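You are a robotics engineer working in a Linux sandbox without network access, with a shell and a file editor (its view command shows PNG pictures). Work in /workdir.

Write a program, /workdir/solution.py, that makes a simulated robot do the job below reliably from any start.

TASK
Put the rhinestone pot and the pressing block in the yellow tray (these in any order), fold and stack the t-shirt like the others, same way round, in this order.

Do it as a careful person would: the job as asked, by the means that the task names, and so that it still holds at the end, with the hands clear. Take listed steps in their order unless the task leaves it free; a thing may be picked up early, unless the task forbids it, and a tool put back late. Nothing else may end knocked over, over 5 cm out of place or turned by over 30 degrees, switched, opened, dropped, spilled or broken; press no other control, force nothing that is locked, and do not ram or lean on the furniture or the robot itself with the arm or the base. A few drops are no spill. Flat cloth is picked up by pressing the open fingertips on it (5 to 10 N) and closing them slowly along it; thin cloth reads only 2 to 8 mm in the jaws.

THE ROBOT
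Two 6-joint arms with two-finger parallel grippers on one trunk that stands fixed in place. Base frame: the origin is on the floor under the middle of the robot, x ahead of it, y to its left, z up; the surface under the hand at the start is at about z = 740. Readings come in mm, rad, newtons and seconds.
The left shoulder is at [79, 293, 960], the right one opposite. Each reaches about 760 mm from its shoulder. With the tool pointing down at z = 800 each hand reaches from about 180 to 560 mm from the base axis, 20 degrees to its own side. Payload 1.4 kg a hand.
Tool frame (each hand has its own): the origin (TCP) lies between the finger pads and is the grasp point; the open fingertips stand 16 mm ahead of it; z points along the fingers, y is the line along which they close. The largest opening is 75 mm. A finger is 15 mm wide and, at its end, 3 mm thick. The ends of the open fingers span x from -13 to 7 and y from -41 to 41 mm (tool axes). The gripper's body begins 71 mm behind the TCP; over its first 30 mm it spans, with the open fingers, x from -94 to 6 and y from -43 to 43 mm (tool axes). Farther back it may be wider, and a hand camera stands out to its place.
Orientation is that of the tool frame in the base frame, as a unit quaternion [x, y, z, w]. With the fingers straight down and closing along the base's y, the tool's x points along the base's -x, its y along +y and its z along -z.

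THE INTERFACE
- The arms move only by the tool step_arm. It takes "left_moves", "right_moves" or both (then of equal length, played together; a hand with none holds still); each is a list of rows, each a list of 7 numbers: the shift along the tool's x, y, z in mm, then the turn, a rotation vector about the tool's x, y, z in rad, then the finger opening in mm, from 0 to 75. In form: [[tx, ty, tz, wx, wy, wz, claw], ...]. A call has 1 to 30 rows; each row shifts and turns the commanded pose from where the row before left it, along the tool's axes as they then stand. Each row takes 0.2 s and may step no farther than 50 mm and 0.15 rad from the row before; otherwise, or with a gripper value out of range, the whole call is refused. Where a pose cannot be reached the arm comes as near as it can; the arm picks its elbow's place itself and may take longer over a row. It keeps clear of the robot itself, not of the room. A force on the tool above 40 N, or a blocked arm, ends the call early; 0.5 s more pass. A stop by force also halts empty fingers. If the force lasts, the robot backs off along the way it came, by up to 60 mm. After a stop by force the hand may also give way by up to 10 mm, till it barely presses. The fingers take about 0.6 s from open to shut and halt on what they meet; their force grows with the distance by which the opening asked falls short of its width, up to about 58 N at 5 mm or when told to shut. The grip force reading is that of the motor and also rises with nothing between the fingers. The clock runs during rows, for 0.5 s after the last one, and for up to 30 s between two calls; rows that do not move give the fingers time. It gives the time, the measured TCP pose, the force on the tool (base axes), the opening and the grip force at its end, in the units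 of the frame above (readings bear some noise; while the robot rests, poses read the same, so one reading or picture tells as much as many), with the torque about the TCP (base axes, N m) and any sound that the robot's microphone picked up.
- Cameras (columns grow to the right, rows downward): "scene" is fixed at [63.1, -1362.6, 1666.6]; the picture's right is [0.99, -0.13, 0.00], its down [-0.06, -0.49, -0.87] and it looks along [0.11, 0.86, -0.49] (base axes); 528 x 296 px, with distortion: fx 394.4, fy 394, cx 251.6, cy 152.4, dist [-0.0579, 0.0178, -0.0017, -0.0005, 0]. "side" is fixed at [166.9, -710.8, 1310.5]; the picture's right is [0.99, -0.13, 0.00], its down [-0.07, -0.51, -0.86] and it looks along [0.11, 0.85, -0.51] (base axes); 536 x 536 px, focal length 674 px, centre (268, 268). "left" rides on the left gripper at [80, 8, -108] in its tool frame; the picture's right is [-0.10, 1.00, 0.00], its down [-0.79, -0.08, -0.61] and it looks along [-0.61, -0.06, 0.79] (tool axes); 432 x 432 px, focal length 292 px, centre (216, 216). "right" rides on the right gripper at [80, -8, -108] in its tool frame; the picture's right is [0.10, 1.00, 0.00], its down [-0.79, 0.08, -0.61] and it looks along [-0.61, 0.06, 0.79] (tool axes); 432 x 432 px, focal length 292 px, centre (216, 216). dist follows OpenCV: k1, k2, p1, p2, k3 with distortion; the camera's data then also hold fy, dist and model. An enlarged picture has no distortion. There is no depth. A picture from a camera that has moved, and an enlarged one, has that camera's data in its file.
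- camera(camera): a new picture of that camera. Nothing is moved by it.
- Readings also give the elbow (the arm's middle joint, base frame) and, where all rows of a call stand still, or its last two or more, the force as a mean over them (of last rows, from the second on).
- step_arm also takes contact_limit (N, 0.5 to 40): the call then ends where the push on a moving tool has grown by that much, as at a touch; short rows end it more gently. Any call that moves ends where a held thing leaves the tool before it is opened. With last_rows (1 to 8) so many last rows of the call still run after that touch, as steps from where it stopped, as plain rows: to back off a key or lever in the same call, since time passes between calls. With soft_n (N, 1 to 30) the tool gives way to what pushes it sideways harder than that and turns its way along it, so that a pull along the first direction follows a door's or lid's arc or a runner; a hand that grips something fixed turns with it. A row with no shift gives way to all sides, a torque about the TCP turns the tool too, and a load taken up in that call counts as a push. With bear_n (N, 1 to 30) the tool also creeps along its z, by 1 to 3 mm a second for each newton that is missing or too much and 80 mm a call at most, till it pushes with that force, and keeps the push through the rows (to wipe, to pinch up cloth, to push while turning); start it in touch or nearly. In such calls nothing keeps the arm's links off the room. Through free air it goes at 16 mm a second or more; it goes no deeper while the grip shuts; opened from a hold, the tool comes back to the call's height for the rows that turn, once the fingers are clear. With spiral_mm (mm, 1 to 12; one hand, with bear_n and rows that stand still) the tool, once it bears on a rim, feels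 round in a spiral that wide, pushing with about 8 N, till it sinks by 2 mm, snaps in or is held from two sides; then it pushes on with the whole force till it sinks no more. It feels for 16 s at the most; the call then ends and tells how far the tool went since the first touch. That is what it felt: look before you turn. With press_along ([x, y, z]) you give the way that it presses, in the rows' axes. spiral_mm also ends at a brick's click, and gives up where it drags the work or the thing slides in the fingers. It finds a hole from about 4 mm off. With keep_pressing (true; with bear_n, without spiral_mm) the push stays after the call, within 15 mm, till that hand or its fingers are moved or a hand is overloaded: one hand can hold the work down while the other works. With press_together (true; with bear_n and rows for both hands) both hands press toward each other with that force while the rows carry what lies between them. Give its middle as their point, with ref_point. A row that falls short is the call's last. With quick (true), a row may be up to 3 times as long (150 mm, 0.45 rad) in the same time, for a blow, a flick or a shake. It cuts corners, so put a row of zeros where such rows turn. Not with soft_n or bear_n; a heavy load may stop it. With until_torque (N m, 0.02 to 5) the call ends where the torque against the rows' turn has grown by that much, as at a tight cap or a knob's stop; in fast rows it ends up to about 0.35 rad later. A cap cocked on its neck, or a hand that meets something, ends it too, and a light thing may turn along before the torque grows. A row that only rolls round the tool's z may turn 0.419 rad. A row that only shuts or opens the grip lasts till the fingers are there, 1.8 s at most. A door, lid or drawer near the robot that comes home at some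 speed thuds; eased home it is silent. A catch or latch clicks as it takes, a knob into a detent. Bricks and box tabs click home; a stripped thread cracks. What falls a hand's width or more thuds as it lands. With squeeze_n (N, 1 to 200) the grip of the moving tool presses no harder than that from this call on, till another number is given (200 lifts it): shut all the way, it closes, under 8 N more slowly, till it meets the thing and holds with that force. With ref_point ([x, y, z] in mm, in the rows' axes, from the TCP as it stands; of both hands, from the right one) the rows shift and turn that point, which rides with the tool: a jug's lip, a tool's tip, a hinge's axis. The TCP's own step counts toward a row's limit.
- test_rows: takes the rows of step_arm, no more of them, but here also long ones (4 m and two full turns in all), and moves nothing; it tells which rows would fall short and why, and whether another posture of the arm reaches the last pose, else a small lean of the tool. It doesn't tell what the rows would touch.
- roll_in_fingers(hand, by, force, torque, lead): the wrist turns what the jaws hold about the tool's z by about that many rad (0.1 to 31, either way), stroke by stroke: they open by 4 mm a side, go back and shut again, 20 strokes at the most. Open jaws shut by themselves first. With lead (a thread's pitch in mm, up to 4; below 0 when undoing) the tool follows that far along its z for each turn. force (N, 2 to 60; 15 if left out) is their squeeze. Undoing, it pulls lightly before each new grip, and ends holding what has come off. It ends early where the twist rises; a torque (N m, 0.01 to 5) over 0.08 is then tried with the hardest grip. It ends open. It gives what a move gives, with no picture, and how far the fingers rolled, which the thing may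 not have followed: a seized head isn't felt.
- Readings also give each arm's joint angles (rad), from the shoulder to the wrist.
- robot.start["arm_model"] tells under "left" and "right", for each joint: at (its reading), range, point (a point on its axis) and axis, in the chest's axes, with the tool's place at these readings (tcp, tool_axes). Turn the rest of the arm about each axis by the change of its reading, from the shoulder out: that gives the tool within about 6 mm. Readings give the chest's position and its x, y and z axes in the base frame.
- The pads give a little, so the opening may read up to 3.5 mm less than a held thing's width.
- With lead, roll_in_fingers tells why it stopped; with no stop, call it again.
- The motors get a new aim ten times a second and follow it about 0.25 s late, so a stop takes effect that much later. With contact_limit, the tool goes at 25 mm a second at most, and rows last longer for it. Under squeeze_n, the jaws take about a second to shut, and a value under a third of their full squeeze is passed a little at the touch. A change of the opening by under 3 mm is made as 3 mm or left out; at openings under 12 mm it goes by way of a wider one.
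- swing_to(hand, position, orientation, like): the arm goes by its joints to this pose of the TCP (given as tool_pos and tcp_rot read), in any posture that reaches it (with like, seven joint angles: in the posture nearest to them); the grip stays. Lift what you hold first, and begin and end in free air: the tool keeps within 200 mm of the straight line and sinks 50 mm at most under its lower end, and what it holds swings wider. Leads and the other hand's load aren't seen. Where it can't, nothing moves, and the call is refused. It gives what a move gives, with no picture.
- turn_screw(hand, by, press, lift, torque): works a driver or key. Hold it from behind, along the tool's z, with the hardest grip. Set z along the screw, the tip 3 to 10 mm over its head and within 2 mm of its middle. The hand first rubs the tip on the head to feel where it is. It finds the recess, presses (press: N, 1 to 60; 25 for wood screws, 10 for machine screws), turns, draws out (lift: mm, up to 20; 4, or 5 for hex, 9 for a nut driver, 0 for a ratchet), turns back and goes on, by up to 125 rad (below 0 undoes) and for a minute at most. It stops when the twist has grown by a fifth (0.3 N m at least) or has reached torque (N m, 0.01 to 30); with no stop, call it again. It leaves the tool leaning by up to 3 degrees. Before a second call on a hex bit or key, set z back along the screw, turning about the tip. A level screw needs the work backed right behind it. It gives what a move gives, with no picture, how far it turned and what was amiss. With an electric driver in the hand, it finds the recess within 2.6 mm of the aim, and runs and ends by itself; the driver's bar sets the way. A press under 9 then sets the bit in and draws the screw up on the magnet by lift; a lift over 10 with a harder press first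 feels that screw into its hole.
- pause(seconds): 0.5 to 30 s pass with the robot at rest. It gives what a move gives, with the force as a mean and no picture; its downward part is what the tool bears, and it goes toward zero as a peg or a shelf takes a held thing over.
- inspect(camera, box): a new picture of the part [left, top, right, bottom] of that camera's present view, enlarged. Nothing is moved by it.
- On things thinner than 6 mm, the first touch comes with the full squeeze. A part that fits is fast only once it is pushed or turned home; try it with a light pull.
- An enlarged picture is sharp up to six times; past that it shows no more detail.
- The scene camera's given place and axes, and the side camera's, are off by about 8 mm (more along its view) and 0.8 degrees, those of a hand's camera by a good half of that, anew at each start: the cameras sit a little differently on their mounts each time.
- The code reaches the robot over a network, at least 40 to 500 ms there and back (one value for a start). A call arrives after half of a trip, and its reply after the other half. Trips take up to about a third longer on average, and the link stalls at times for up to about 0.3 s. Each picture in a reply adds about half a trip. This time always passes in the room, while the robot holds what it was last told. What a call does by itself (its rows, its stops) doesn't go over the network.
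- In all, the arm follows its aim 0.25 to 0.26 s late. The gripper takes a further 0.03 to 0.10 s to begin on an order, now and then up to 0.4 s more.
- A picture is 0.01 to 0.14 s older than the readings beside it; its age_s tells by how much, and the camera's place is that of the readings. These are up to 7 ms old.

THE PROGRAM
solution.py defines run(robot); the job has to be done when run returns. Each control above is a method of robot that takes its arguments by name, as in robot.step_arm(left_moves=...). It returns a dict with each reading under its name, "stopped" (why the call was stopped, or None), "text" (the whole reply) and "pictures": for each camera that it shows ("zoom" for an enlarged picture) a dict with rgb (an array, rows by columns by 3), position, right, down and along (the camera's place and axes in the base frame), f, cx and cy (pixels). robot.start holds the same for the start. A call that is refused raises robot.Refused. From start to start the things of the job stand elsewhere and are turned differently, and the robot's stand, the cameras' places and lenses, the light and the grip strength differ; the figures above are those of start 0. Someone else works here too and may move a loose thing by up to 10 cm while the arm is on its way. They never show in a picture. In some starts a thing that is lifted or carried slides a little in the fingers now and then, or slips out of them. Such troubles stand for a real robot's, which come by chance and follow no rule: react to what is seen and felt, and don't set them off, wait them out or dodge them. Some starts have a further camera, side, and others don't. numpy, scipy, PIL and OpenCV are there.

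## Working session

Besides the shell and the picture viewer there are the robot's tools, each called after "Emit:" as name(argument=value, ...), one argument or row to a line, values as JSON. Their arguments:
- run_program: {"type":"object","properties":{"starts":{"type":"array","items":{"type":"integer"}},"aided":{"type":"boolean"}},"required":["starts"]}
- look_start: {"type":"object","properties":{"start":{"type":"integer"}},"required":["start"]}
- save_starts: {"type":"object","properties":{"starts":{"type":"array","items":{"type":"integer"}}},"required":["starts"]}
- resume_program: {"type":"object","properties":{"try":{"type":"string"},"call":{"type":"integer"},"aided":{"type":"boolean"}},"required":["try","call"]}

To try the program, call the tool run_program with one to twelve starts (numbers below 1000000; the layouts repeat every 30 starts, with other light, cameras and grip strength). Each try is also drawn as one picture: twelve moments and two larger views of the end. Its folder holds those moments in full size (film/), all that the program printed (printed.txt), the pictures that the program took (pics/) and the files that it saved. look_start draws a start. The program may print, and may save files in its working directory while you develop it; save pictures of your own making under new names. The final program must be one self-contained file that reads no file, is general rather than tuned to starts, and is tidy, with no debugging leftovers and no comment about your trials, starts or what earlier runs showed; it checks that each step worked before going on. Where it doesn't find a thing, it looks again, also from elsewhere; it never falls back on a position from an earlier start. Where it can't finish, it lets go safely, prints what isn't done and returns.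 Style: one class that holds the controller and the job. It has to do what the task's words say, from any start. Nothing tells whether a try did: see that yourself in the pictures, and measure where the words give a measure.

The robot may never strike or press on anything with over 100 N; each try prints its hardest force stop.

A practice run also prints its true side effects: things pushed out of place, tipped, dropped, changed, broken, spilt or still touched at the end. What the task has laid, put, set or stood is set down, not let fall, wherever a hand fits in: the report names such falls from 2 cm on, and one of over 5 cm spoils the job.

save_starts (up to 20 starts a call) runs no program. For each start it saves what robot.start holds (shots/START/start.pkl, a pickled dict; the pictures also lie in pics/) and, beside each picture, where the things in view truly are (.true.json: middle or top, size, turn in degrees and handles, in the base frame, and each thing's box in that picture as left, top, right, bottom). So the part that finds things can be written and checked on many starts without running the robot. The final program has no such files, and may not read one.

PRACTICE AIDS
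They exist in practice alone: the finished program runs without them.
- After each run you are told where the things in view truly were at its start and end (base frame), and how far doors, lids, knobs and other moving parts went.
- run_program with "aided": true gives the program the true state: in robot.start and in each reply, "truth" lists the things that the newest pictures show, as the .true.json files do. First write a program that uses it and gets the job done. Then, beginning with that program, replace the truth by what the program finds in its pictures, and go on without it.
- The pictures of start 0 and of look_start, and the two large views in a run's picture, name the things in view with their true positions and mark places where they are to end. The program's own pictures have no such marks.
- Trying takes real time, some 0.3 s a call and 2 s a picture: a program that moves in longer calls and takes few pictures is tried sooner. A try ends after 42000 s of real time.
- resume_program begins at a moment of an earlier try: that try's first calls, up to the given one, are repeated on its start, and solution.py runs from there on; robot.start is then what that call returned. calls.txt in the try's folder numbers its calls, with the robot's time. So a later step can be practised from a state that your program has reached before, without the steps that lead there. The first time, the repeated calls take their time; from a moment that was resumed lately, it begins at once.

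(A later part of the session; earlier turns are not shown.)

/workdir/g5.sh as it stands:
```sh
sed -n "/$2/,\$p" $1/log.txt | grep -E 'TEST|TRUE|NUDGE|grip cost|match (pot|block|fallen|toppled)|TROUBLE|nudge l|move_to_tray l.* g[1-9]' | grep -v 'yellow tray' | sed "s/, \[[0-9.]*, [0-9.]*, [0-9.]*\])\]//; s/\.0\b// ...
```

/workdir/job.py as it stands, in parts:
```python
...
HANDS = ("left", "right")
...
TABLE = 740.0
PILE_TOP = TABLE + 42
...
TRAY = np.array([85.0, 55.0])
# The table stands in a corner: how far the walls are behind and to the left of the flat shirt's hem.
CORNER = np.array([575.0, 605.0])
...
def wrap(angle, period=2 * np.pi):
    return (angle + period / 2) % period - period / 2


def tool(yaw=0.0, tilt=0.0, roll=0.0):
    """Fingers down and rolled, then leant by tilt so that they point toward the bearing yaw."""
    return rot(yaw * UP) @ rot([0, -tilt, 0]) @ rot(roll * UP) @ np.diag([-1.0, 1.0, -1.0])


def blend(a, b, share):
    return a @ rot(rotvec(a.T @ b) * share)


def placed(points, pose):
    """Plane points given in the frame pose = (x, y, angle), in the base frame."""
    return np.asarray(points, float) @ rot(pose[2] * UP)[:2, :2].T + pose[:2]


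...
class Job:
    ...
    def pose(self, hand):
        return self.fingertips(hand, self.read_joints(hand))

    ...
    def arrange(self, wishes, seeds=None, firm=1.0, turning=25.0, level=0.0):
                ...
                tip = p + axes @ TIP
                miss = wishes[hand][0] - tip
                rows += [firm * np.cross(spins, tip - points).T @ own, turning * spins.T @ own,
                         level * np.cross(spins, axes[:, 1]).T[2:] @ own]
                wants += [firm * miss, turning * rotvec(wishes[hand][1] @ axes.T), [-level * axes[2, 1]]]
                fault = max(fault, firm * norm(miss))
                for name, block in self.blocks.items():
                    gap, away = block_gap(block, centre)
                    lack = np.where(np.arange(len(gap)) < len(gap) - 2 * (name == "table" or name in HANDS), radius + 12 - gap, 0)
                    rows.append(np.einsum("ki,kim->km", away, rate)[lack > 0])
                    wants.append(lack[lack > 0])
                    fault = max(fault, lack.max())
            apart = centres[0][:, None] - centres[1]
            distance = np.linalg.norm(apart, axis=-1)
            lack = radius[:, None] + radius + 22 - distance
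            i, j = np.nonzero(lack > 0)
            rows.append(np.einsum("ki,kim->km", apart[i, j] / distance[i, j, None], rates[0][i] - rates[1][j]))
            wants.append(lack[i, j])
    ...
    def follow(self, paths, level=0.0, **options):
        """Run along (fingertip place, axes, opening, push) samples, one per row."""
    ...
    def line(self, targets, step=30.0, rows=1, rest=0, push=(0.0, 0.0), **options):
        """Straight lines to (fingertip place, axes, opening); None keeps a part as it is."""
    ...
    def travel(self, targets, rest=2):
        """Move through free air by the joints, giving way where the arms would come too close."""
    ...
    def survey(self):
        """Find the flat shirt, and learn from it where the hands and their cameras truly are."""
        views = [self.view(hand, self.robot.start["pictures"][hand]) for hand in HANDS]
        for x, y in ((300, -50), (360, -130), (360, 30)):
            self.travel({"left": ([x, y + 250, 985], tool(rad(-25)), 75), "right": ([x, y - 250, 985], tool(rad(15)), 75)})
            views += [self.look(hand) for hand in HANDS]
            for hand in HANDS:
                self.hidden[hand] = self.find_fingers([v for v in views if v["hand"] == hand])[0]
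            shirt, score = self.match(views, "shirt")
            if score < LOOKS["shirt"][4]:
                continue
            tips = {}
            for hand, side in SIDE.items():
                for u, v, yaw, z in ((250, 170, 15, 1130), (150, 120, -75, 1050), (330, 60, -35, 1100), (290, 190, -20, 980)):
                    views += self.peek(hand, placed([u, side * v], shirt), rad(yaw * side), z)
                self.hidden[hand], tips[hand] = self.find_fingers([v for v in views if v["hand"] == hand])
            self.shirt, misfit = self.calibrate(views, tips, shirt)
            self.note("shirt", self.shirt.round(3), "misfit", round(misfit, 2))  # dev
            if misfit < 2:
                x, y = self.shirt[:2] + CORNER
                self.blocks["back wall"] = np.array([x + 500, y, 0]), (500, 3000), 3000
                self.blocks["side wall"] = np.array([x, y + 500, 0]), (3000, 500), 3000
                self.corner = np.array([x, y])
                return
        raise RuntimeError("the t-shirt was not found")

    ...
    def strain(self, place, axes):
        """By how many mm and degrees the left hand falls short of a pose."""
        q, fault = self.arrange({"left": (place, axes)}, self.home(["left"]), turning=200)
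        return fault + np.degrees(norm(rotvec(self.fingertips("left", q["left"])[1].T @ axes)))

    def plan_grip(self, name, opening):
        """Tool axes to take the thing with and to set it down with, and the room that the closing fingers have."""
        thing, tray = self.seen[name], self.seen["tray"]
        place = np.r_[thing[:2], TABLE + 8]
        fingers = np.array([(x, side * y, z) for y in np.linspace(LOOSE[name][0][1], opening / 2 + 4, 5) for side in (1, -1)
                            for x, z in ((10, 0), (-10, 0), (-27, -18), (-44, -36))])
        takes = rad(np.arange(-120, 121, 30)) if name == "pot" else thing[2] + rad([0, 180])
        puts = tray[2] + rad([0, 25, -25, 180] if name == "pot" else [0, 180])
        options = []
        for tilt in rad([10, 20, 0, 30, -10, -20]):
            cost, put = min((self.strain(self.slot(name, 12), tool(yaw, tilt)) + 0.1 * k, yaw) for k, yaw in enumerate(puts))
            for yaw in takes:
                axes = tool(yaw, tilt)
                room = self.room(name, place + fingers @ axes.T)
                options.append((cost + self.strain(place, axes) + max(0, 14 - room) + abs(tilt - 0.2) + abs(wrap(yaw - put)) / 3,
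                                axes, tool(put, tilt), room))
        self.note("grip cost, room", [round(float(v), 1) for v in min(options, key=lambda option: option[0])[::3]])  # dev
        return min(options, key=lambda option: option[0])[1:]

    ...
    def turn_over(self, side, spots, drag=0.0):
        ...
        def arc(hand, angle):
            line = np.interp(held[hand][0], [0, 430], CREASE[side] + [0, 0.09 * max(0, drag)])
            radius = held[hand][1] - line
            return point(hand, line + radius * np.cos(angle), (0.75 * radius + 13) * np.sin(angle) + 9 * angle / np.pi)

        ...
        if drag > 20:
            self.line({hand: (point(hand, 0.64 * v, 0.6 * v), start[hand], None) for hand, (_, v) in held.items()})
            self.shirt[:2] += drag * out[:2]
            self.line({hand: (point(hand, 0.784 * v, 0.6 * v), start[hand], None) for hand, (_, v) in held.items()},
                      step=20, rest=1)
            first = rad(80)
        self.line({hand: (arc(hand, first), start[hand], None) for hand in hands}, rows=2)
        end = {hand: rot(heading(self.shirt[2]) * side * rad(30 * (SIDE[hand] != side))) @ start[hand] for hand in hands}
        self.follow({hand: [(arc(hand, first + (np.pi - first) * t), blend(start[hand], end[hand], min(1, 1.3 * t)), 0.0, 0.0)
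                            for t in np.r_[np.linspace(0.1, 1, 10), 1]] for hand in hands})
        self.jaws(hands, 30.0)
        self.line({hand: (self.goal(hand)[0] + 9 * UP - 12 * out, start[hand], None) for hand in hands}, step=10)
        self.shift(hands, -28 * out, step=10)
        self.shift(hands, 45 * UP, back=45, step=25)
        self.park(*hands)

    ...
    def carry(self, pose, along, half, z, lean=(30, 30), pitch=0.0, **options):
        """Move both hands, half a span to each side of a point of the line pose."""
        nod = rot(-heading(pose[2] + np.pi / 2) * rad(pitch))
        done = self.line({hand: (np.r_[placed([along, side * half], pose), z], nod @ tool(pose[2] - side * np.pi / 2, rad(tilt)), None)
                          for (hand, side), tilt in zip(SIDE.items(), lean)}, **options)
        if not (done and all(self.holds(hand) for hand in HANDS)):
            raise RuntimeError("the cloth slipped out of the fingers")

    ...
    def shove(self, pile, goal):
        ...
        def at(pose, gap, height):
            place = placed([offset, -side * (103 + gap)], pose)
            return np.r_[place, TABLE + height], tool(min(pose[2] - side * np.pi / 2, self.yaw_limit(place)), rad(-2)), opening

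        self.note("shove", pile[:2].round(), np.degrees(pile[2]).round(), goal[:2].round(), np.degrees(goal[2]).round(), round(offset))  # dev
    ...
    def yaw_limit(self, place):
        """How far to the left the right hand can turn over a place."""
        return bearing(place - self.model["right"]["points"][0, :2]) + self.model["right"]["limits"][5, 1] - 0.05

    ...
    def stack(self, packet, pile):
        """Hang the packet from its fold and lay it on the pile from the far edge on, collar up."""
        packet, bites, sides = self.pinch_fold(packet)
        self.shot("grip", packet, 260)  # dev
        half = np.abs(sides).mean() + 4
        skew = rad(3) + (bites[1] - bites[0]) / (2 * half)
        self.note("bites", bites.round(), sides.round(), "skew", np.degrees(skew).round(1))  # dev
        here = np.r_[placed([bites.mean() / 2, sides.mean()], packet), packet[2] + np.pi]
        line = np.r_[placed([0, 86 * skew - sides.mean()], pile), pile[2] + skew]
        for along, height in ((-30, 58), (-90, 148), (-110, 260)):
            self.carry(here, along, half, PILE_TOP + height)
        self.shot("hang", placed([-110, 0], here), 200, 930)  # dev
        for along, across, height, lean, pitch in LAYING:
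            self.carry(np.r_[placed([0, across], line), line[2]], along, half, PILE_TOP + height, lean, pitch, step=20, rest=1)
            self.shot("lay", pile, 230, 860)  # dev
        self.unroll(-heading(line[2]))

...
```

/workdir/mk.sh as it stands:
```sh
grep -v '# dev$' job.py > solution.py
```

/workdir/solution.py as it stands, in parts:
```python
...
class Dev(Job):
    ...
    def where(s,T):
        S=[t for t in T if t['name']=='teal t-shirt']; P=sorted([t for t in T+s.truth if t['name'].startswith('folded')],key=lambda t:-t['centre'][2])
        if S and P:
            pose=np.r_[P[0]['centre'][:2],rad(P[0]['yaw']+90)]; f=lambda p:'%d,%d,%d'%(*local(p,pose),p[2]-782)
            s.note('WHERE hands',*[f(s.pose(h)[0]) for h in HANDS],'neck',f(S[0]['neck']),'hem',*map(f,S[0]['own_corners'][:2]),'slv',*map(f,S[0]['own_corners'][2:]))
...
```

Emit:
run_program(
  starts=[209,155,152,153,156,157],
  aided=true,
)

```text
start 209: the program ran to its end; ended at 362 s after 208 calls; force stops 0; side effects: none; picture: runs/036_start209/film.png
truly, at the start (base frame, mm): rhinestone pot middle [546.0, 283.0, 756.0], turned -20.0 degrees; yellow tray top [587.0, 168.0, 744.0], turned -90.0 degrees; pressing block middle [375.0, 134.0, 753.0], turned -12.0 degrees; teal t-shirt middle [543.0, -170.0, 742.0], its own corners (two of the hem, then the upper outer ends) [[312.0, -337.0, 742.0], [312.0, -4.0, 742.0], [658.0, 82.0, 743.0], [658.0, -422.0, 743.0]], the middle of its top edge [746.0, -170.0, 742.0], 100% lying open; yellow tray middle [587.0, 168.0, 752.0], turned -90.0 degrees
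truly, at the end (base frame, mm): rhinestone pot middle [639.0, 167.0, 760.0], turned 70.0 degrees; yellow tray top [587.0, 167.0, 744.0], turned -90.0 degrees; pressing block middle [569.0, 170.0, 762.0], turned 0.0 degrees; teal t-shirt middle [543.0, -170.0, 742.0], its own corners (two of the hem, then the upper outer ends) [[312.0, -337.0, 742.0], [312.0, -4.0, 742.0], [658.0, 82.0, 743.0], [658.0, -422.0, 743.0]], the middle of its top edge [746.0, -170.0, 742.0], 100% lying open; folded teal t-shirt middle [448.0, -546.0, 771.0], turned -88.0 degrees; folded teal t-shirt middle [459.0, -553.0, 750.0], turned -90.0 degrees; yellow tray middle [587.0, 167.0, 752.0], turned -90.0 degrees

start 155: the program ran to its end; ended at 337 s after 169 calls; force stops 0; side effects: none; picture: runs/036_start155/film.png
truly, at the start (base frame, mm): rhinestone pot middle [334.0, 239.0, 756.0], turned 15.0 degrees; yellow tray top [537.0, 218.0, 744.0], turned -90.0 degrees; pressing block middle [370.0, 146.0, 753.0], turned -131.0 degrees; teal t-shirt middle [493.0, -120.0, 742.0], its own corners (two of the hem, then the upper outer ends) [[262.0, -287.0, 742.0], [262.0, 46.0, 742.0], [608.0, 132.0, 743.0], [608.0, -372.0, 743.0]], the middle of its top edge [696.0, -120.0, 742.0], 100% lying open; yellow tray middle [537.0, 218.0, 752.0], turned -90.0 degrees
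truly, at the end (base frame, mm): rhinestone pot middle [583.0, 219.0, 760.0], turned 17.0 degrees; yellow tray top [537.0, 218.0, 744.0], turned -90.0 degrees; pressing block middle [510.0, 219.0, 762.0], turned -1.0 degrees; teal t-shirt middle [493.0, -120.0, 742.0], its own corners (two of the hem, then the upper outer ends) [[262.0, -287.0, 742.0], [262.0, 46.0, 742.0], [608.0, 132.0, 743.0], [608.0, -372.0, 743.0]], the middle of its top edge [696.0, -120.0, 742.0], 100% lying open; folded teal t-shirt middle [439.0, -488.0, 771.0], turned -94.0 degrees; folded teal t-shirt middle [448.0, -500.0, 750.0], turned -97.0 degrees; yellow tray middle [537.0, 218.0, 752.0], turned -90.0 degrees

start 152: the program ran to its end; ended at 178 s after 109 calls; force stops 0; side effects: none; picture: runs/036_start152/film.png
truly, at the start (base frame, mm): rhinestone pot middle [457.0, 309.0, 756.0], turned -174.0 degrees; yellow tray top [587.0, 218.0, 744.0], turned -90.0 degrees; pressing block middle [384.0, 151.0, 753.0], turned 147.0 degrees; teal t-shirt middle [543.0, -120.0, 742.0], its own corners (two of the hem, then the upper outer ends) [[312.0, -287.0, 742.0], [312.0, 46.0, 742.0], [658.0, 132.0, 743.0], [658.0, -372.0, 743.0]], the middle of its top edge [746.0, -120.0, 742.0], 100% lying open; yellow tray middle [587.0, 218.0, 752.0], turned -90.0 degrees
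truly, at the end (base frame, mm): rhinestone pot middle [629.0, 229.0, 760.0], turned -173.0 degrees; yellow tray top [588.0, 218.0, 744.0], turned -90.0 degrees; pressing block middle [561.0, 220.0, 757.0], turned 180.0 degrees; teal t-shirt middle [543.0, -120.0, 742.0], its own corners (two of the hem, then the upper outer ends) [[312.0, -287.0, 742.0], [312.0, 46.0, 742.0], [658.0, 132.0, 743.0], [658.0, -372.0, 743.0]], the middle of its top edge [746.0, -120.0, 742.0], 100% lying open; folded teal t-shirt middle [494.0, -527.0, 771.0], turned -97.0 degrees; folded teal t-shirt middle [503.0, -542.0, 750.0], turned -100.0 degrees; yellow tray middle [588.0, 218.0, 752.0], turned -90.0 degrees

start 153: the program ran to its end; ended at 236 s after 122 calls; force stops 0; side effects: none; picture: runs/036_start153/film.png
truly, at the start (base frame, mm): rhinestone pot middle [350.0, 287.0, 756.0], turned -122.0 degrees; yellow tray top [487.0, 318.0, 744.0], turned -90.0 degrees; pressing block middle [293.0, 425.0, 753.0], turned -49.0 degrees; teal t-shirt middle [443.0, -20.0, 742.0], its own corners (two of the hem, then the upper outer ends) [[212.0, -187.0, 742.0], [212.0, 146.0, 742.0], [558.0, 232.0, 743.0], [558.0, -272.0, 743.0]], the middle of its top edge [646.0, -20.0, 742.0], 100% lying open; yellow tray middle [487.0, 318.0, 752.0], turned -90.0 degrees
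truly, at the end (base frame, mm): rhinestone pot middle [538.0, 319.0, 760.0], turned -105.0 degrees; yellow tray top [490.0, 318.0, 744.0], turned -89.0 degrees; pressing block middle [445.0, 321.0, 757.0], turned 1.0 degrees; teal t-shirt middle [443.0, -20.0, 742.0], its own corners (two of the hem, then the upper outer ends) [[212.0, -187.0, 742.0], [212.0, 146.0, 742.0], [558.0, 232.0, 743.0], [558.0, -272.0, 743.0]], the middle of its top edge [646.0, -20.0, 742.0], 100% lying open; yellow tray middle [490.0, 318.0, 752.0], turned -89.0 degrees; folded teal t-shirt middle [509.0, -414.0, 771.0], turned -96.0 degrees; folded teal t-shirt middle [518.0, -428.0, 750.0], turned -99.0 degrees

start 156: the program ran to its end; ended at 336 s after 199 calls; force stops 0; side effects: none; picture: runs/036_start156/film.png
truly, at the start (base frame, mm): rhinestone pot middle [507.0, 419.0, 756.0], turned -152.0 degrees; yellow tray top [587.0, 268.0, 744.0], turned -90.0 degrees; pressing block middle [425.0, 195.0, 753.0], turned -82.0 degrees; teal t-shirt middle [543.0, -70.0, 742.0], its own corners (two of the hem, then the upper outer ends) [[312.0, -237.0, 742.0], [312.0, 96.0, 742.0], [658.0, 182.0, 743.0], [658.0, -322.0, 743.0]], the middle of its top edge [746.0, -70.0, 742.0], 100% lying open; yellow tray middle [587.0, 268.0, 752.0], turned -90.0 degrees
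truly, at the end (base frame, mm): rhinestone pot middle [628.0, 271.0, 760.0], turned 117.0 degrees; yellow tray top [587.0, 268.0, 744.0], turned -90.0 degrees; pressing block middle [564.0, 271.0, 762.0], turned 0.0 degrees; teal t-shirt middle [543.0, -70.0, 742.0], its own corners (two of the hem, then the upper outer ends) [[312.0, -237.0, 742.0], [312.0, 96.0, 742.0], [658.0, 182.0, 743.0], [658.0, -322.0, 743.0]], the middle of its top edge [746.0, -70.0, 742.0], 100% lying open; folded teal t-shirt middle [470.0, -454.0, 771.0], turned -66.0 degrees; folded teal t-shirt middle [483.0, -458.0, 750.0], turned -69.0 degrees; yellow tray middle [587.0, 268.0, 752.0], turned -90.0 degrees

start 157: the program ran to its end; ended at 144 s after 91 calls; force stops 0; side effects: rhinestone pot was let fall 4 cm into its place; picture: runs/036_start157/film.png
truly, at the start (base frame, mm): rhinestone pot middle [365.0, 263.0, 756.0], turned 100.0 degrees; yellow tray top [587.0, 168.0, 744.0], turned -90.0 degrees; pressing block middle [417.0, 172.0, 753.0], turned 12.0 degrees; teal t-shirt middle [543.0, -170.0, 742.0], its own corners (two of the hem, then the upper outer ends) [[312.0, -337.0, 742.0], [312.0, -4.0, 742.0], [658.0, 82.0, 743.0], [658.0, -422.0, 743.0]], the middle of its top edge [746.0, -170.0, 742.0], 100% lying open; yellow tray middle [587.0, 168.0, 752.0], turned -90.0 degrees
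truly, at the end (base frame, mm): 
Not done: putting the pot and the block in the tray; folding and stacking the t-shirt (the pot was not found).
```

```bash
cd /workdir && for s in 209 155 156 157; do echo == $s; sh g5.sh runs/036_start$s TEST 2600; done; ls runs/036_start15[57]/*.png
```

```text
== 209
 TEST drop pot 22 [578. 242. 791.]; pot [582. 242.] 60 0.52; pot [578. 240.] 60 0.59; TRUE pot', [576, 243, 757], -21; block [380. 134.] -15 0.88; TRUE block', [375, 134, 753], -12; grip cost, room [0.9, 14.3]; pot [582. 248.] 70 0.49; pot [582. 250.] 70 0.42;move_to_tray p[584 248 752] err[ 3 -1 6] F[-0.9 -0.1 0.5] w39.8 g14.2;move_to_tray p[575 248 780] err[ -5 -0 -10] F[ 0.3 0.1 -1.4] w39.8 g14.8;move_to_tray p[640 163 801] err[2 1 5] F[-3.2 1.2 -0.6] w39.8 g14.6;move_to_tray p[638 163 760] err[0 1 6] F[0.1 0.3 0.2] w39.8 g14.5; pot [646. 166.] 70 0.6; pot [646. 164.] 70 0.68; TRUE pot', [639, 167, 761], 70; block [382. 132.] -15 0.87; TRUE block', [375, 134, 753], -12; grip cost, room [0.1, 84.3]; block [382. 132.] -15 0.88; block [380. 132.] -15 0.87;move_to_tray p[380 130 749] err[-2 -2 -0] F[ 0 -0.1 1.1] w35.5 g13.7;move_to_tray p[379 131 789] err[-3 -1 -4] F[ 1 0 -1.6] w35.5 g14.1;move_to_tray p[485 147 794] err[ 1 -2 1] F[-2.1 0.7 0.4] w35.5 g14.2; TEST drop block 24 [484. 149. 793.]; pot [652. 164.] 60 0.51; pot [646. 166.] 70 0.68; TRUE pot', [639, 167, 760], 70; block [252. 246.] 5 0.35; block [340. 310.] 25 0.2; block [488. 180.] -60 0.35; block [484. 178.] -60 0.45; block [270. 306.] -90 0.4; block [242. 320.] 50 0.37; block [578. 106.] -15 0.27; block [470. 172.] -60 0.31; block [486. 178.] -60 0.45; block [858. 78.] 15 0.26; toppled [478. 178.] -65 0.78; toppled [474. 176.] -65 0.87; TRUE block', [467, 175, 758], -62; grip cost, room [14.4, 0.3]; toppled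 [472. 184.] -65 0.85; toppled [464. 202.] -65 0.85; pot [648. 166.] 70 0.61; TRUE pot', [639, 167, 760], 70; block [480. 178.] -40 0.35; block [488. 180.] -60 0.45; block [488. 180.] -60 0.34; block [484. 178.] -60 0.45; block [280. 304.] 80 0.41; block [244. 318.] 50 0.42; block [574. 106.] -15 0.27; block [486. 178.] -60 0.38; block [478. 172.] -60 0.45; block [840. 78.] -10 0.28; block [730. 78.] -90 0; toppled [474. 178.] -65 0.8; TRUE block', [467, 175, 758], -62; grip cost, room [14.4, 0.3]; toppled [472. 186.] -65 0.87; toppled [472. 186.] -65 0.85;move_to_tray p[470 183 748] err[-2 -3 -1] F[-0 -0 0.6] w25.7 g10.8;move_to_tray p[470 184 788] err[-2 -2 -5] F[-0.6 -0.9 -2.1] w25.7 g10.6;move_to_tray p[561 165 791] err[-3 1 -0] F[-2.5 0.3 -0.2] w25.7 g10.9;move_to_tray p[564 165 752] err[0 1 2] F[ 0 -0.3 1.2] w25.7 g11; pot [650. 164.] 70 0.54; pot [646. 166.] 70 0.66; TRUE pot', [639, 167, 760], 70; block [576. 170.] 5 0.47; block [576. 172.] 10 0.49; block [576. 172.] 5 0.46; block [576. 168.] 10 0.49; block [606. 174.] -5 0.47; block [578. 166.] 10 0.48; block [580. 170.] 20 0.41; 

== 155
 TEST drop block 20 [435. 187. 792.]; pot [588. 224.] 30 0.55; pot [590. 222.] 30 0.65; TRUE pot', [583, 219, 760], 17; block [524. 250.] -5 0.28; block [428. 198.] 85 0.31; block [598. 334.] 0 0.28; block [666. 420.] 30 0.14; block [500. 212.] -10 0.27; block [ 446. -116.] -25 0.28; block [422. 182.] 85 0.35; block [428. 182.] 85 0.33; block [804. 138.] 20 0.27; toppled [420. 184.] -85 0.73; toppled [420. 184.] -85 0.79; TRUE block', [414, 182, 758], -88; grip cost, room [16.3, -1.7]; toppled [418. 190.] -85 0.85; toppled [420. 196.] -85 0.78;move_to_tray p[417 190 749] err[-1 0 0] F[-0.5 -0.1 1 ] w25.7 g14.5;move_to_tray p[417 191 789] err[-1 1 -4] F[-0.8 0.2 -2 ] w25.7 g14.3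;move_to_tray p[506 222 795] err[-2 -0 1] F[-1.4 1 0 ] w25.7 g14.3;move_to_tray p[507 221 755] err[-1 -1 3] F[ 0.5 -0.3 3.4] w25.7 g14.5; pot [586. 226.] 30 0.55; pot [588. 222.] 30 0.64; TRUE pot', [583, 219, 760], 17; block [512. 226.] 10 0.48; block [518. 224.] -20 0.51; block [510. 220.] -5 0.45; block [518. 224.] -20 0.51; block [506. 218.] 0 0.29; block [516. 222.] -20 0.51; block [516. 228.] 20 0.4; block [516. 224.] 20 0.5; block [516. 222.] -20 0.5; block [514. 222.] -20 0.51; block [516. 232.] 20 0.36; block [516. 222.] -20 0.51; toppled [500. 224.] 0 0.81; TRUE block', [510, 219, 762], -1;

== 156
 TEST drop pot 24 [561. 353. 793.]; pot [564. 362.] 30 0.39; pot [566. 362.] 30 0.52; TRUE pot', [571, 356, 757], -153; block [422. 200.] -85 0.84; TRUE block', [425, 195, 753], -82; grip cost, room [0.7, 23.6]; pot [564. 364.] 30 0.76; pot [566. 364.] 30 0.67;move_to_tray p[564 364 752] err[-0 0 3] F[-1.3 -0.3 1.1] w40.4 g14.3;move_to_tray p[561 364 786] err[-3 -0 -7] F[ 0 -0.9 -2.2] w40.4 g14.3;move_to_tray p[630 275 799] err[2 1 4] F[-3.5 -0 -0.2] w40.4 g14;move_to_tray p[625 274 756] err[-3 -0 2] F[ 1.4 -0.1 5.5] w40.6 g14.6; pot [628. 278.] 30 0.51; pot [630. 278.] 30 0.58; TRUE pot', [628, 271, 761], 117; block [422. 200.] -85 0.82; block [422. 200.] -85 0.87; TRUE block', [425, 195, 753], -82; grip cost, room [0.5, 42.2]; block [422. 196.] -85 0.85; NUDGE [422. 196.] [-1. 0. 0.]; pot [628. 280.] 30 0.53; pot [632. 278.] 30 0.59; TRUE pot', [628, 271, 761], 117; block [402. 198.] -85 0.83; block [404. 198.] -85 0.85; TRUE block', [406, 194, 753], -80; grip cost, room [0.5, 61.2]; block [404. 194.] -85 0.84; block [404. 194.] -85 0.84;move_to_tray p[402 195 747] err[-2 1 -2] F[-0.1 0.3 1.3] w35.8 g14.7;move_to_tray p[401 193 788] err[-3 -1 -5] F[-0.2 0.7 -1 ] w35.8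 g14.5;move_to_tray p[478 236 794] err[-0 0 1] F[-2.2 0.7 -0.3] w35.8 g14.5; TEST drop block 22 [478. 235. 792.]; pot [630. 280.] 30 0.53; pot [630. 278.] 30 0.58; TRUE pot', [628, 271, 761], 117; block [446. 208.] -60 0.65; block [448. 208.] -60 0.64; block [452. 214.] -60 0.61; block [450. 208.] -60 0.63; block [452. 214.] -60 0.55; block [448. 208.] -60 0.63; block [452. 212.] -60 0.74; block [448. 208.] -60 0.62; block [442. 204.] -65 0.3; block [446. 208.] -60 0.64; block [448. 210.] -60 0.43; block [448. 208.] -60 0.63; toppled [442. 212.] -60 0.73; toppled [444. 212.] -60 0.8; TRUE block', [454, 209, 758], -63; grip cost, room [0.4, 21.5]; toppled [446. 212.] -65 0.88; toppled [446. 212.] -65 0.81;move_to_tray p[444 212 749] err[-2 -0 -0] F[-0.2 0.2 1.6] w25.6 g14.6;move_to_tray p[445 211 790] err[-1 -1 -3] F[-0.2 0.6 -1.5] w25.6 g15.1;move_to_tray p[556 276 796] err[-0 0 3] F[-3.2 0.4 -0.3] w25.6 g16;move_to_tray p[556 275 754] err[-0 -1 3] F[-0.4 -0.4 1.2] w25.6 g14.2; pot [628. 280.] 30 0.52; pot [630. 278.] 30 0.6; TRUE pot', [628, 271, 760], 117; block [564. 276.] 10 0.43; block [562. 280.] 0 0.54; block [580. 270.] 10 0.45; block [564. 280.] 0 0.56; block [546. 270.] -35 0.27; block [564. 282.] 5 0.48; block [564. 278.] 0 0.54; block [570. 270.] -20 0.39; block [564. 280.] 0 0.55; block [564. 280.] -5 0.51; block [564. 278.] 0 0.53; toppled [548. 274.] 0 0.76; TRUE block', [56

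== 157
 TEST drop pot 10 [489. 221. 794.]; TRUE []; pot [266. 336.] 30 0.29; pot [238. 370.] 60 0.17; pot [388. 206.] 70 0.29; pot [388. 208.] 70 0.28; pot [388. 208.] 70 0.25; pot [416. 212.] 20 0.26; pot [512. 220.] 40 0.24; pot [520. 138.] 70 0.25; fallen [244. 332.] 80 0.54; fallen [282. 416.] -80 0.42; fallen [586. 104.] -60 0.51; fallen [526. 28.] -90 0.53; fallen [300. 410.] 0 0.45; fallen [190. 410.] -90 0; fallen [516. 22.] -90 0.51; fallen [522. 20.] -90 0.51; fallen [588. 104.] -70 0.53; fallen [592. 102.] -60 0.52; fallen [522. 18.] -80 0.51; fallen [520. 22.] -90 0.52; TRUE [];

runs/036_start155/film.png
runs/036_start155/s19_take.png
runs/036_start155/s21_put.png
runs/036_start155/s27_nudge.png
runs/036_start155/s28_nudged.png
runs/036_start155/s35_take.png
runs/036_start155/s36_drop.png
runs/036_start155/s53_take.png
runs/036_start155/s55_put.png
runs/036_start155/s72_end.png
runs/036_start157/film.png
runs/036_start157/s19_take.png
runs/036_start157/s20_drop.png
```

View /workdir/runs/036_start157/film.png

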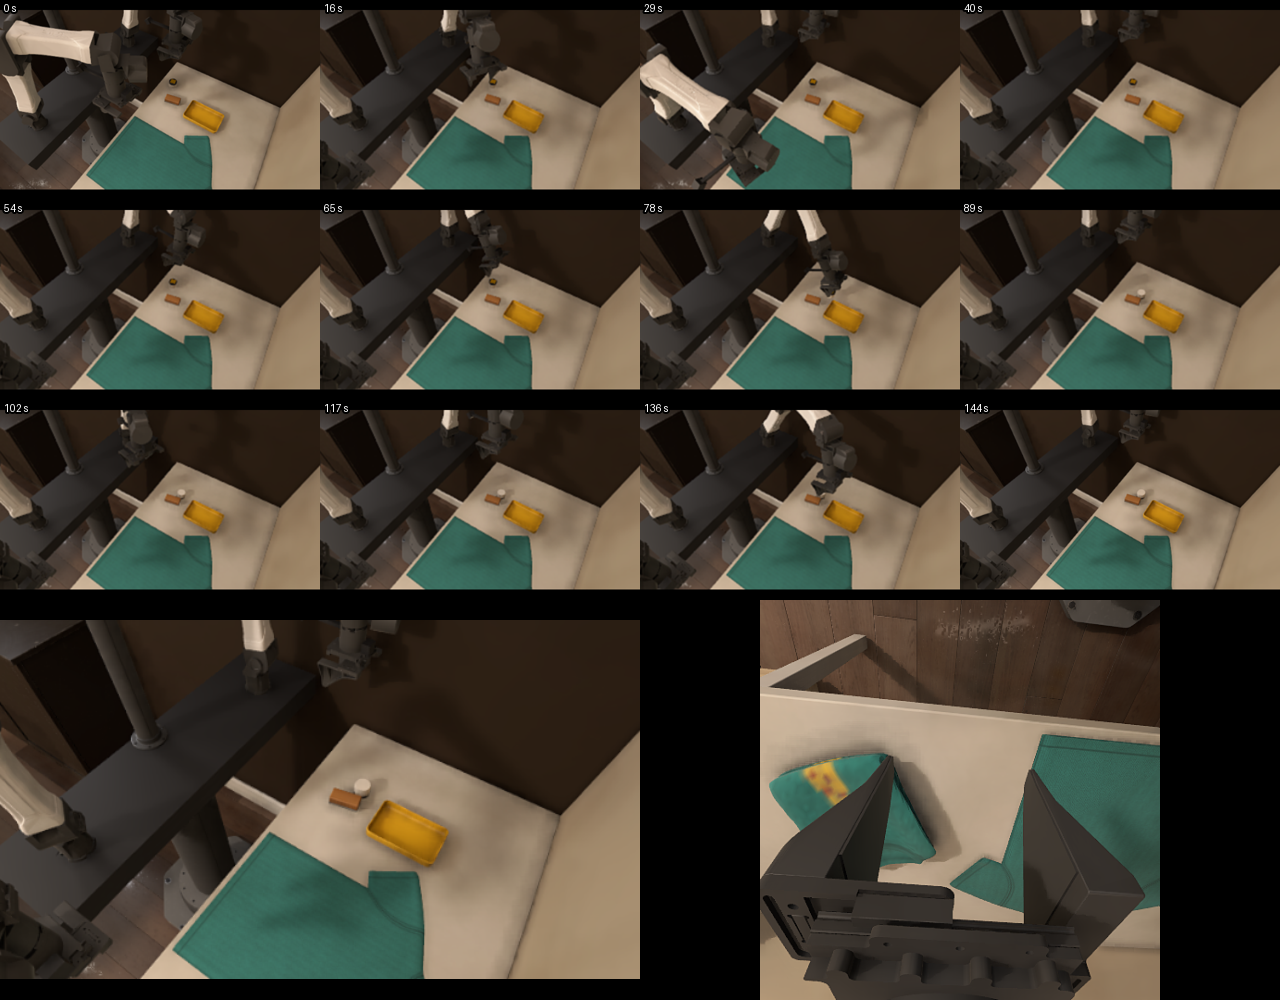

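```bash
cd /workdir && sh mk.sh && cp job.py old/job_036.py && python -m pyflakes solution.py; grep -n "dev\|note(\|shot(\|mark(\|mosaic\|self\.V" solution.py; awk 'length>125{print FILENAME": "FNR": "length}' solution.py; wc -l solution.py; python - <<'E'
import ast,collections
src=open('/workdir/solution.py').read(); t=ast.parse(src)
names=collections.Counter()
for n in ast.walk(t):
    if isinstance(n,ast.Name) and isinstance(n.ctx,ast.Load): names[n.id]+=1
    if isinstance(n,ast.Attribute): names[n.attr]+=1
for n in ast.walk(t):
    if isinstance(n,ast.FunctionDef):
        if not names[n.name]: print('unused def',n.name)
        st={x.id for x in ast.walk(n) if isinstance(x,ast.Name) and isinstance(x.ctx,ast.Store)}|{a.arg for a in n.args.args}
        ld={x.id for x in ast.walk(n) if isinstance(x,ast.Name) and isinstance(x.ctx,ast.Load)}
        if st-ld-{'_','self'}: print(n.name,st-ld-{'_','self'})
for n in t.body:
    if isinstance(n,ast.Assign) and not names[n.targets[0].id]: print('unused',n.targets[0].id)
E
```

```text
solution.py: 274: 130
solution.py: 600: 126
solution.py: 681: 129
solution.py: 850: 126
solution.py: 918: 135
solution.py: 993: 127
solution.py: 1039: 127
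1110 solution.py
unused def run
unused def __init__
python3.13: No module named pyflakes
```

```bash
cd /workdir && python - <<'E'
s=open('job.py').read()
def rep(a,b):
    global s
    assert s.count(a)==1,a
    s=s.replace(a,b)
rep('''                    lack = np.where(np.arange(len(gap)) < len(gap) - 2 * (name == "table" or name in HANDS), radius + 12 - gap, 0)
''','''                    lack = radius + 12 - gap
                    if name == "table" or name in HANDS:
                        lack[-2:] = 0
''')
rep('''            self.travel({"left": ([x, y + 250, 985], tool(rad(-25)), 75), "right": ([x, y - 250, 985], tool(rad(15)), 75)})
''','''            self.travel({"left": ([x, y + 250, 985], tool(rad(-25)), 75),
                         "right": ([x, y - 250, 985], tool(rad(15)), 75)})
''')
rep('''                for u, v, yaw, z in ((250, 170, 15, 1130), (150, 120, -75, 1050), (330, 60, -35, 1100), (290, 190, -20, 980)):
''','''                for u, v, yaw, z in OUTLOOKS:
''')
rep('''# The table stands in a corner''','''# From where each hand looks at the flat shirt: along and across it, the hand's turn and its height.
OUTLOOKS = [(250, 170, 15, 1130), (150, 120, -75, 1050), (330, 60, -35, 1100), (290, 190, -20, 980)]
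# The table stands in a corner''')
rep('''                options.append((cost + self.strain(place, axes) + max(0, 14 - room) + abs(tilt - 0.2) + abs(wrap(yaw - put)) / 3,
                                axes, tool(put, tilt), room))
''','''                awkward = max(0, 14 - room) + abs(tilt - 0.2) + abs(wrap(yaw - put)) / 3
                options.append((cost + self.strain(place, axes) + awkward, axes, tool(put, tilt), room))
''')
rep('''        self.follow({hand: [(arc(hand, first + (np.pi - first) * t), blend(start[hand], end[hand], min(1, 1.3 * t)), 0.0, 0.0)
                            for t in np.r_[np.linspace(0.1, 1, 10), 1]] for hand in hands})
''','''        shares = np.r_[np.linspace(0.1, 1, 10), 1]
        self.follow({hand: [(arc(hand, first + (np.pi - first) * t), blend(start[hand], end[hand], min(1, 1.3 * t)),
                             0.0, 0.0) for t in shares] for hand in hands})
''')
rep('''        done = self.line({hand: (np.r_[placed([along, side * half], pose), z], nod @ tool(pose[2] - side * np.pi / 2, rad(tilt)), None)
''','''        done = self.line({hand: (np.r_[placed([along, side * half], pose), z],
                                 nod @ tool(pose[2] - side * np.pi / 2, rad(tilt)), None)
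''')
rep('''            return np.r_[place, TABLE + height], tool(min(pose[2] - side * np.pi / 2, self.yaw_limit(place)), rad(-2)), opening
''','''            yaw = min(pose[2] - side * np.pi / 2, self.yaw_limit(place))
            return np.r_[place, TABLE + height], tool(yaw, rad(-2)), opening
''')
rep('''            self.carry(np.r_[placed([0, across], line), line[2]], along, half, PILE_TOP + height, lean, pitch, step=20, rest=1)
''','''            beside = np.r_[placed([0, across], line), line[2]]
            self.carry(beside, along, half, PILE_TOP + height, lean, pitch, step=20, rest=1)
''')
open('job.py','w').write(s)
E
sh mk.sh; awk 'length>125{print FILENAME": "FNR": "length}' solution.py; python -c "import solution"; cp solution.py old/solution_037.py; cat fin.py
```

```text
# final stack pictures of unaided runs, rectified on the stack's top
import cv2,glob,numpy as np,json,sys
run=int(sys.argv[1]); ims=[]; S=int(sys.argv[2]) if len(sys.argv)>2 else 400
for d in sorted(glob.glob(f'runs/{run:03d}_*')):
    f=sorted(glob.glob(d+'/pics/*_right.png'))[-1]; c=json.load(open(f.replace('.png','.json'))); im=cv2.imread(f)
    A=np.array([c['right'],c['down'],c['along']]).T; p=np.array(c['position'])
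    rgb=cv2.GaussianBlur(im,(0,0),1).astype(float); m=((rgb[...,1]-rgb[...,2])/(rgb[...,1]+rgb[...,2]+12)>.1).astype(np.uint8)
    n,l,st,ce=cv2.connectedComponentsWithStats(m); k=1+st[1:,4].argmax(); r=A@np.r_[(ce[k]-216)/c['f'],1]; o=p+r*(790-p[2])/r[2]
    X,Y=np.meshgrid(o[0]+np.linspace(170,-170,S),o[1]+np.linspace(170,-170,S),indexing='ij')
    q=(np.stack([X,Y,X*0+795],-1)-p)@A; px=(215.5+c['f']*q[...,:2]/q[...,2:]).astype(np.float32)
    v=cv2.remap(im,px,None,cv2.INTER_CUBIC).astype(float); v=(v*min(2.2,200/np.percentile(v,90))).clip(0,255).astype(np.uint8)
    cv2.putText(v,d.split('start')[1],(5,20),0,0.7,(0,0,255),2); ims.append(v)
while len(ims)%4: ims.append(ims[0]*0)
cv2.imwrite('v.png',np.vstack([np.hstack(ims[i:i+4]) for i in range(0,len(ims),4)]))
```

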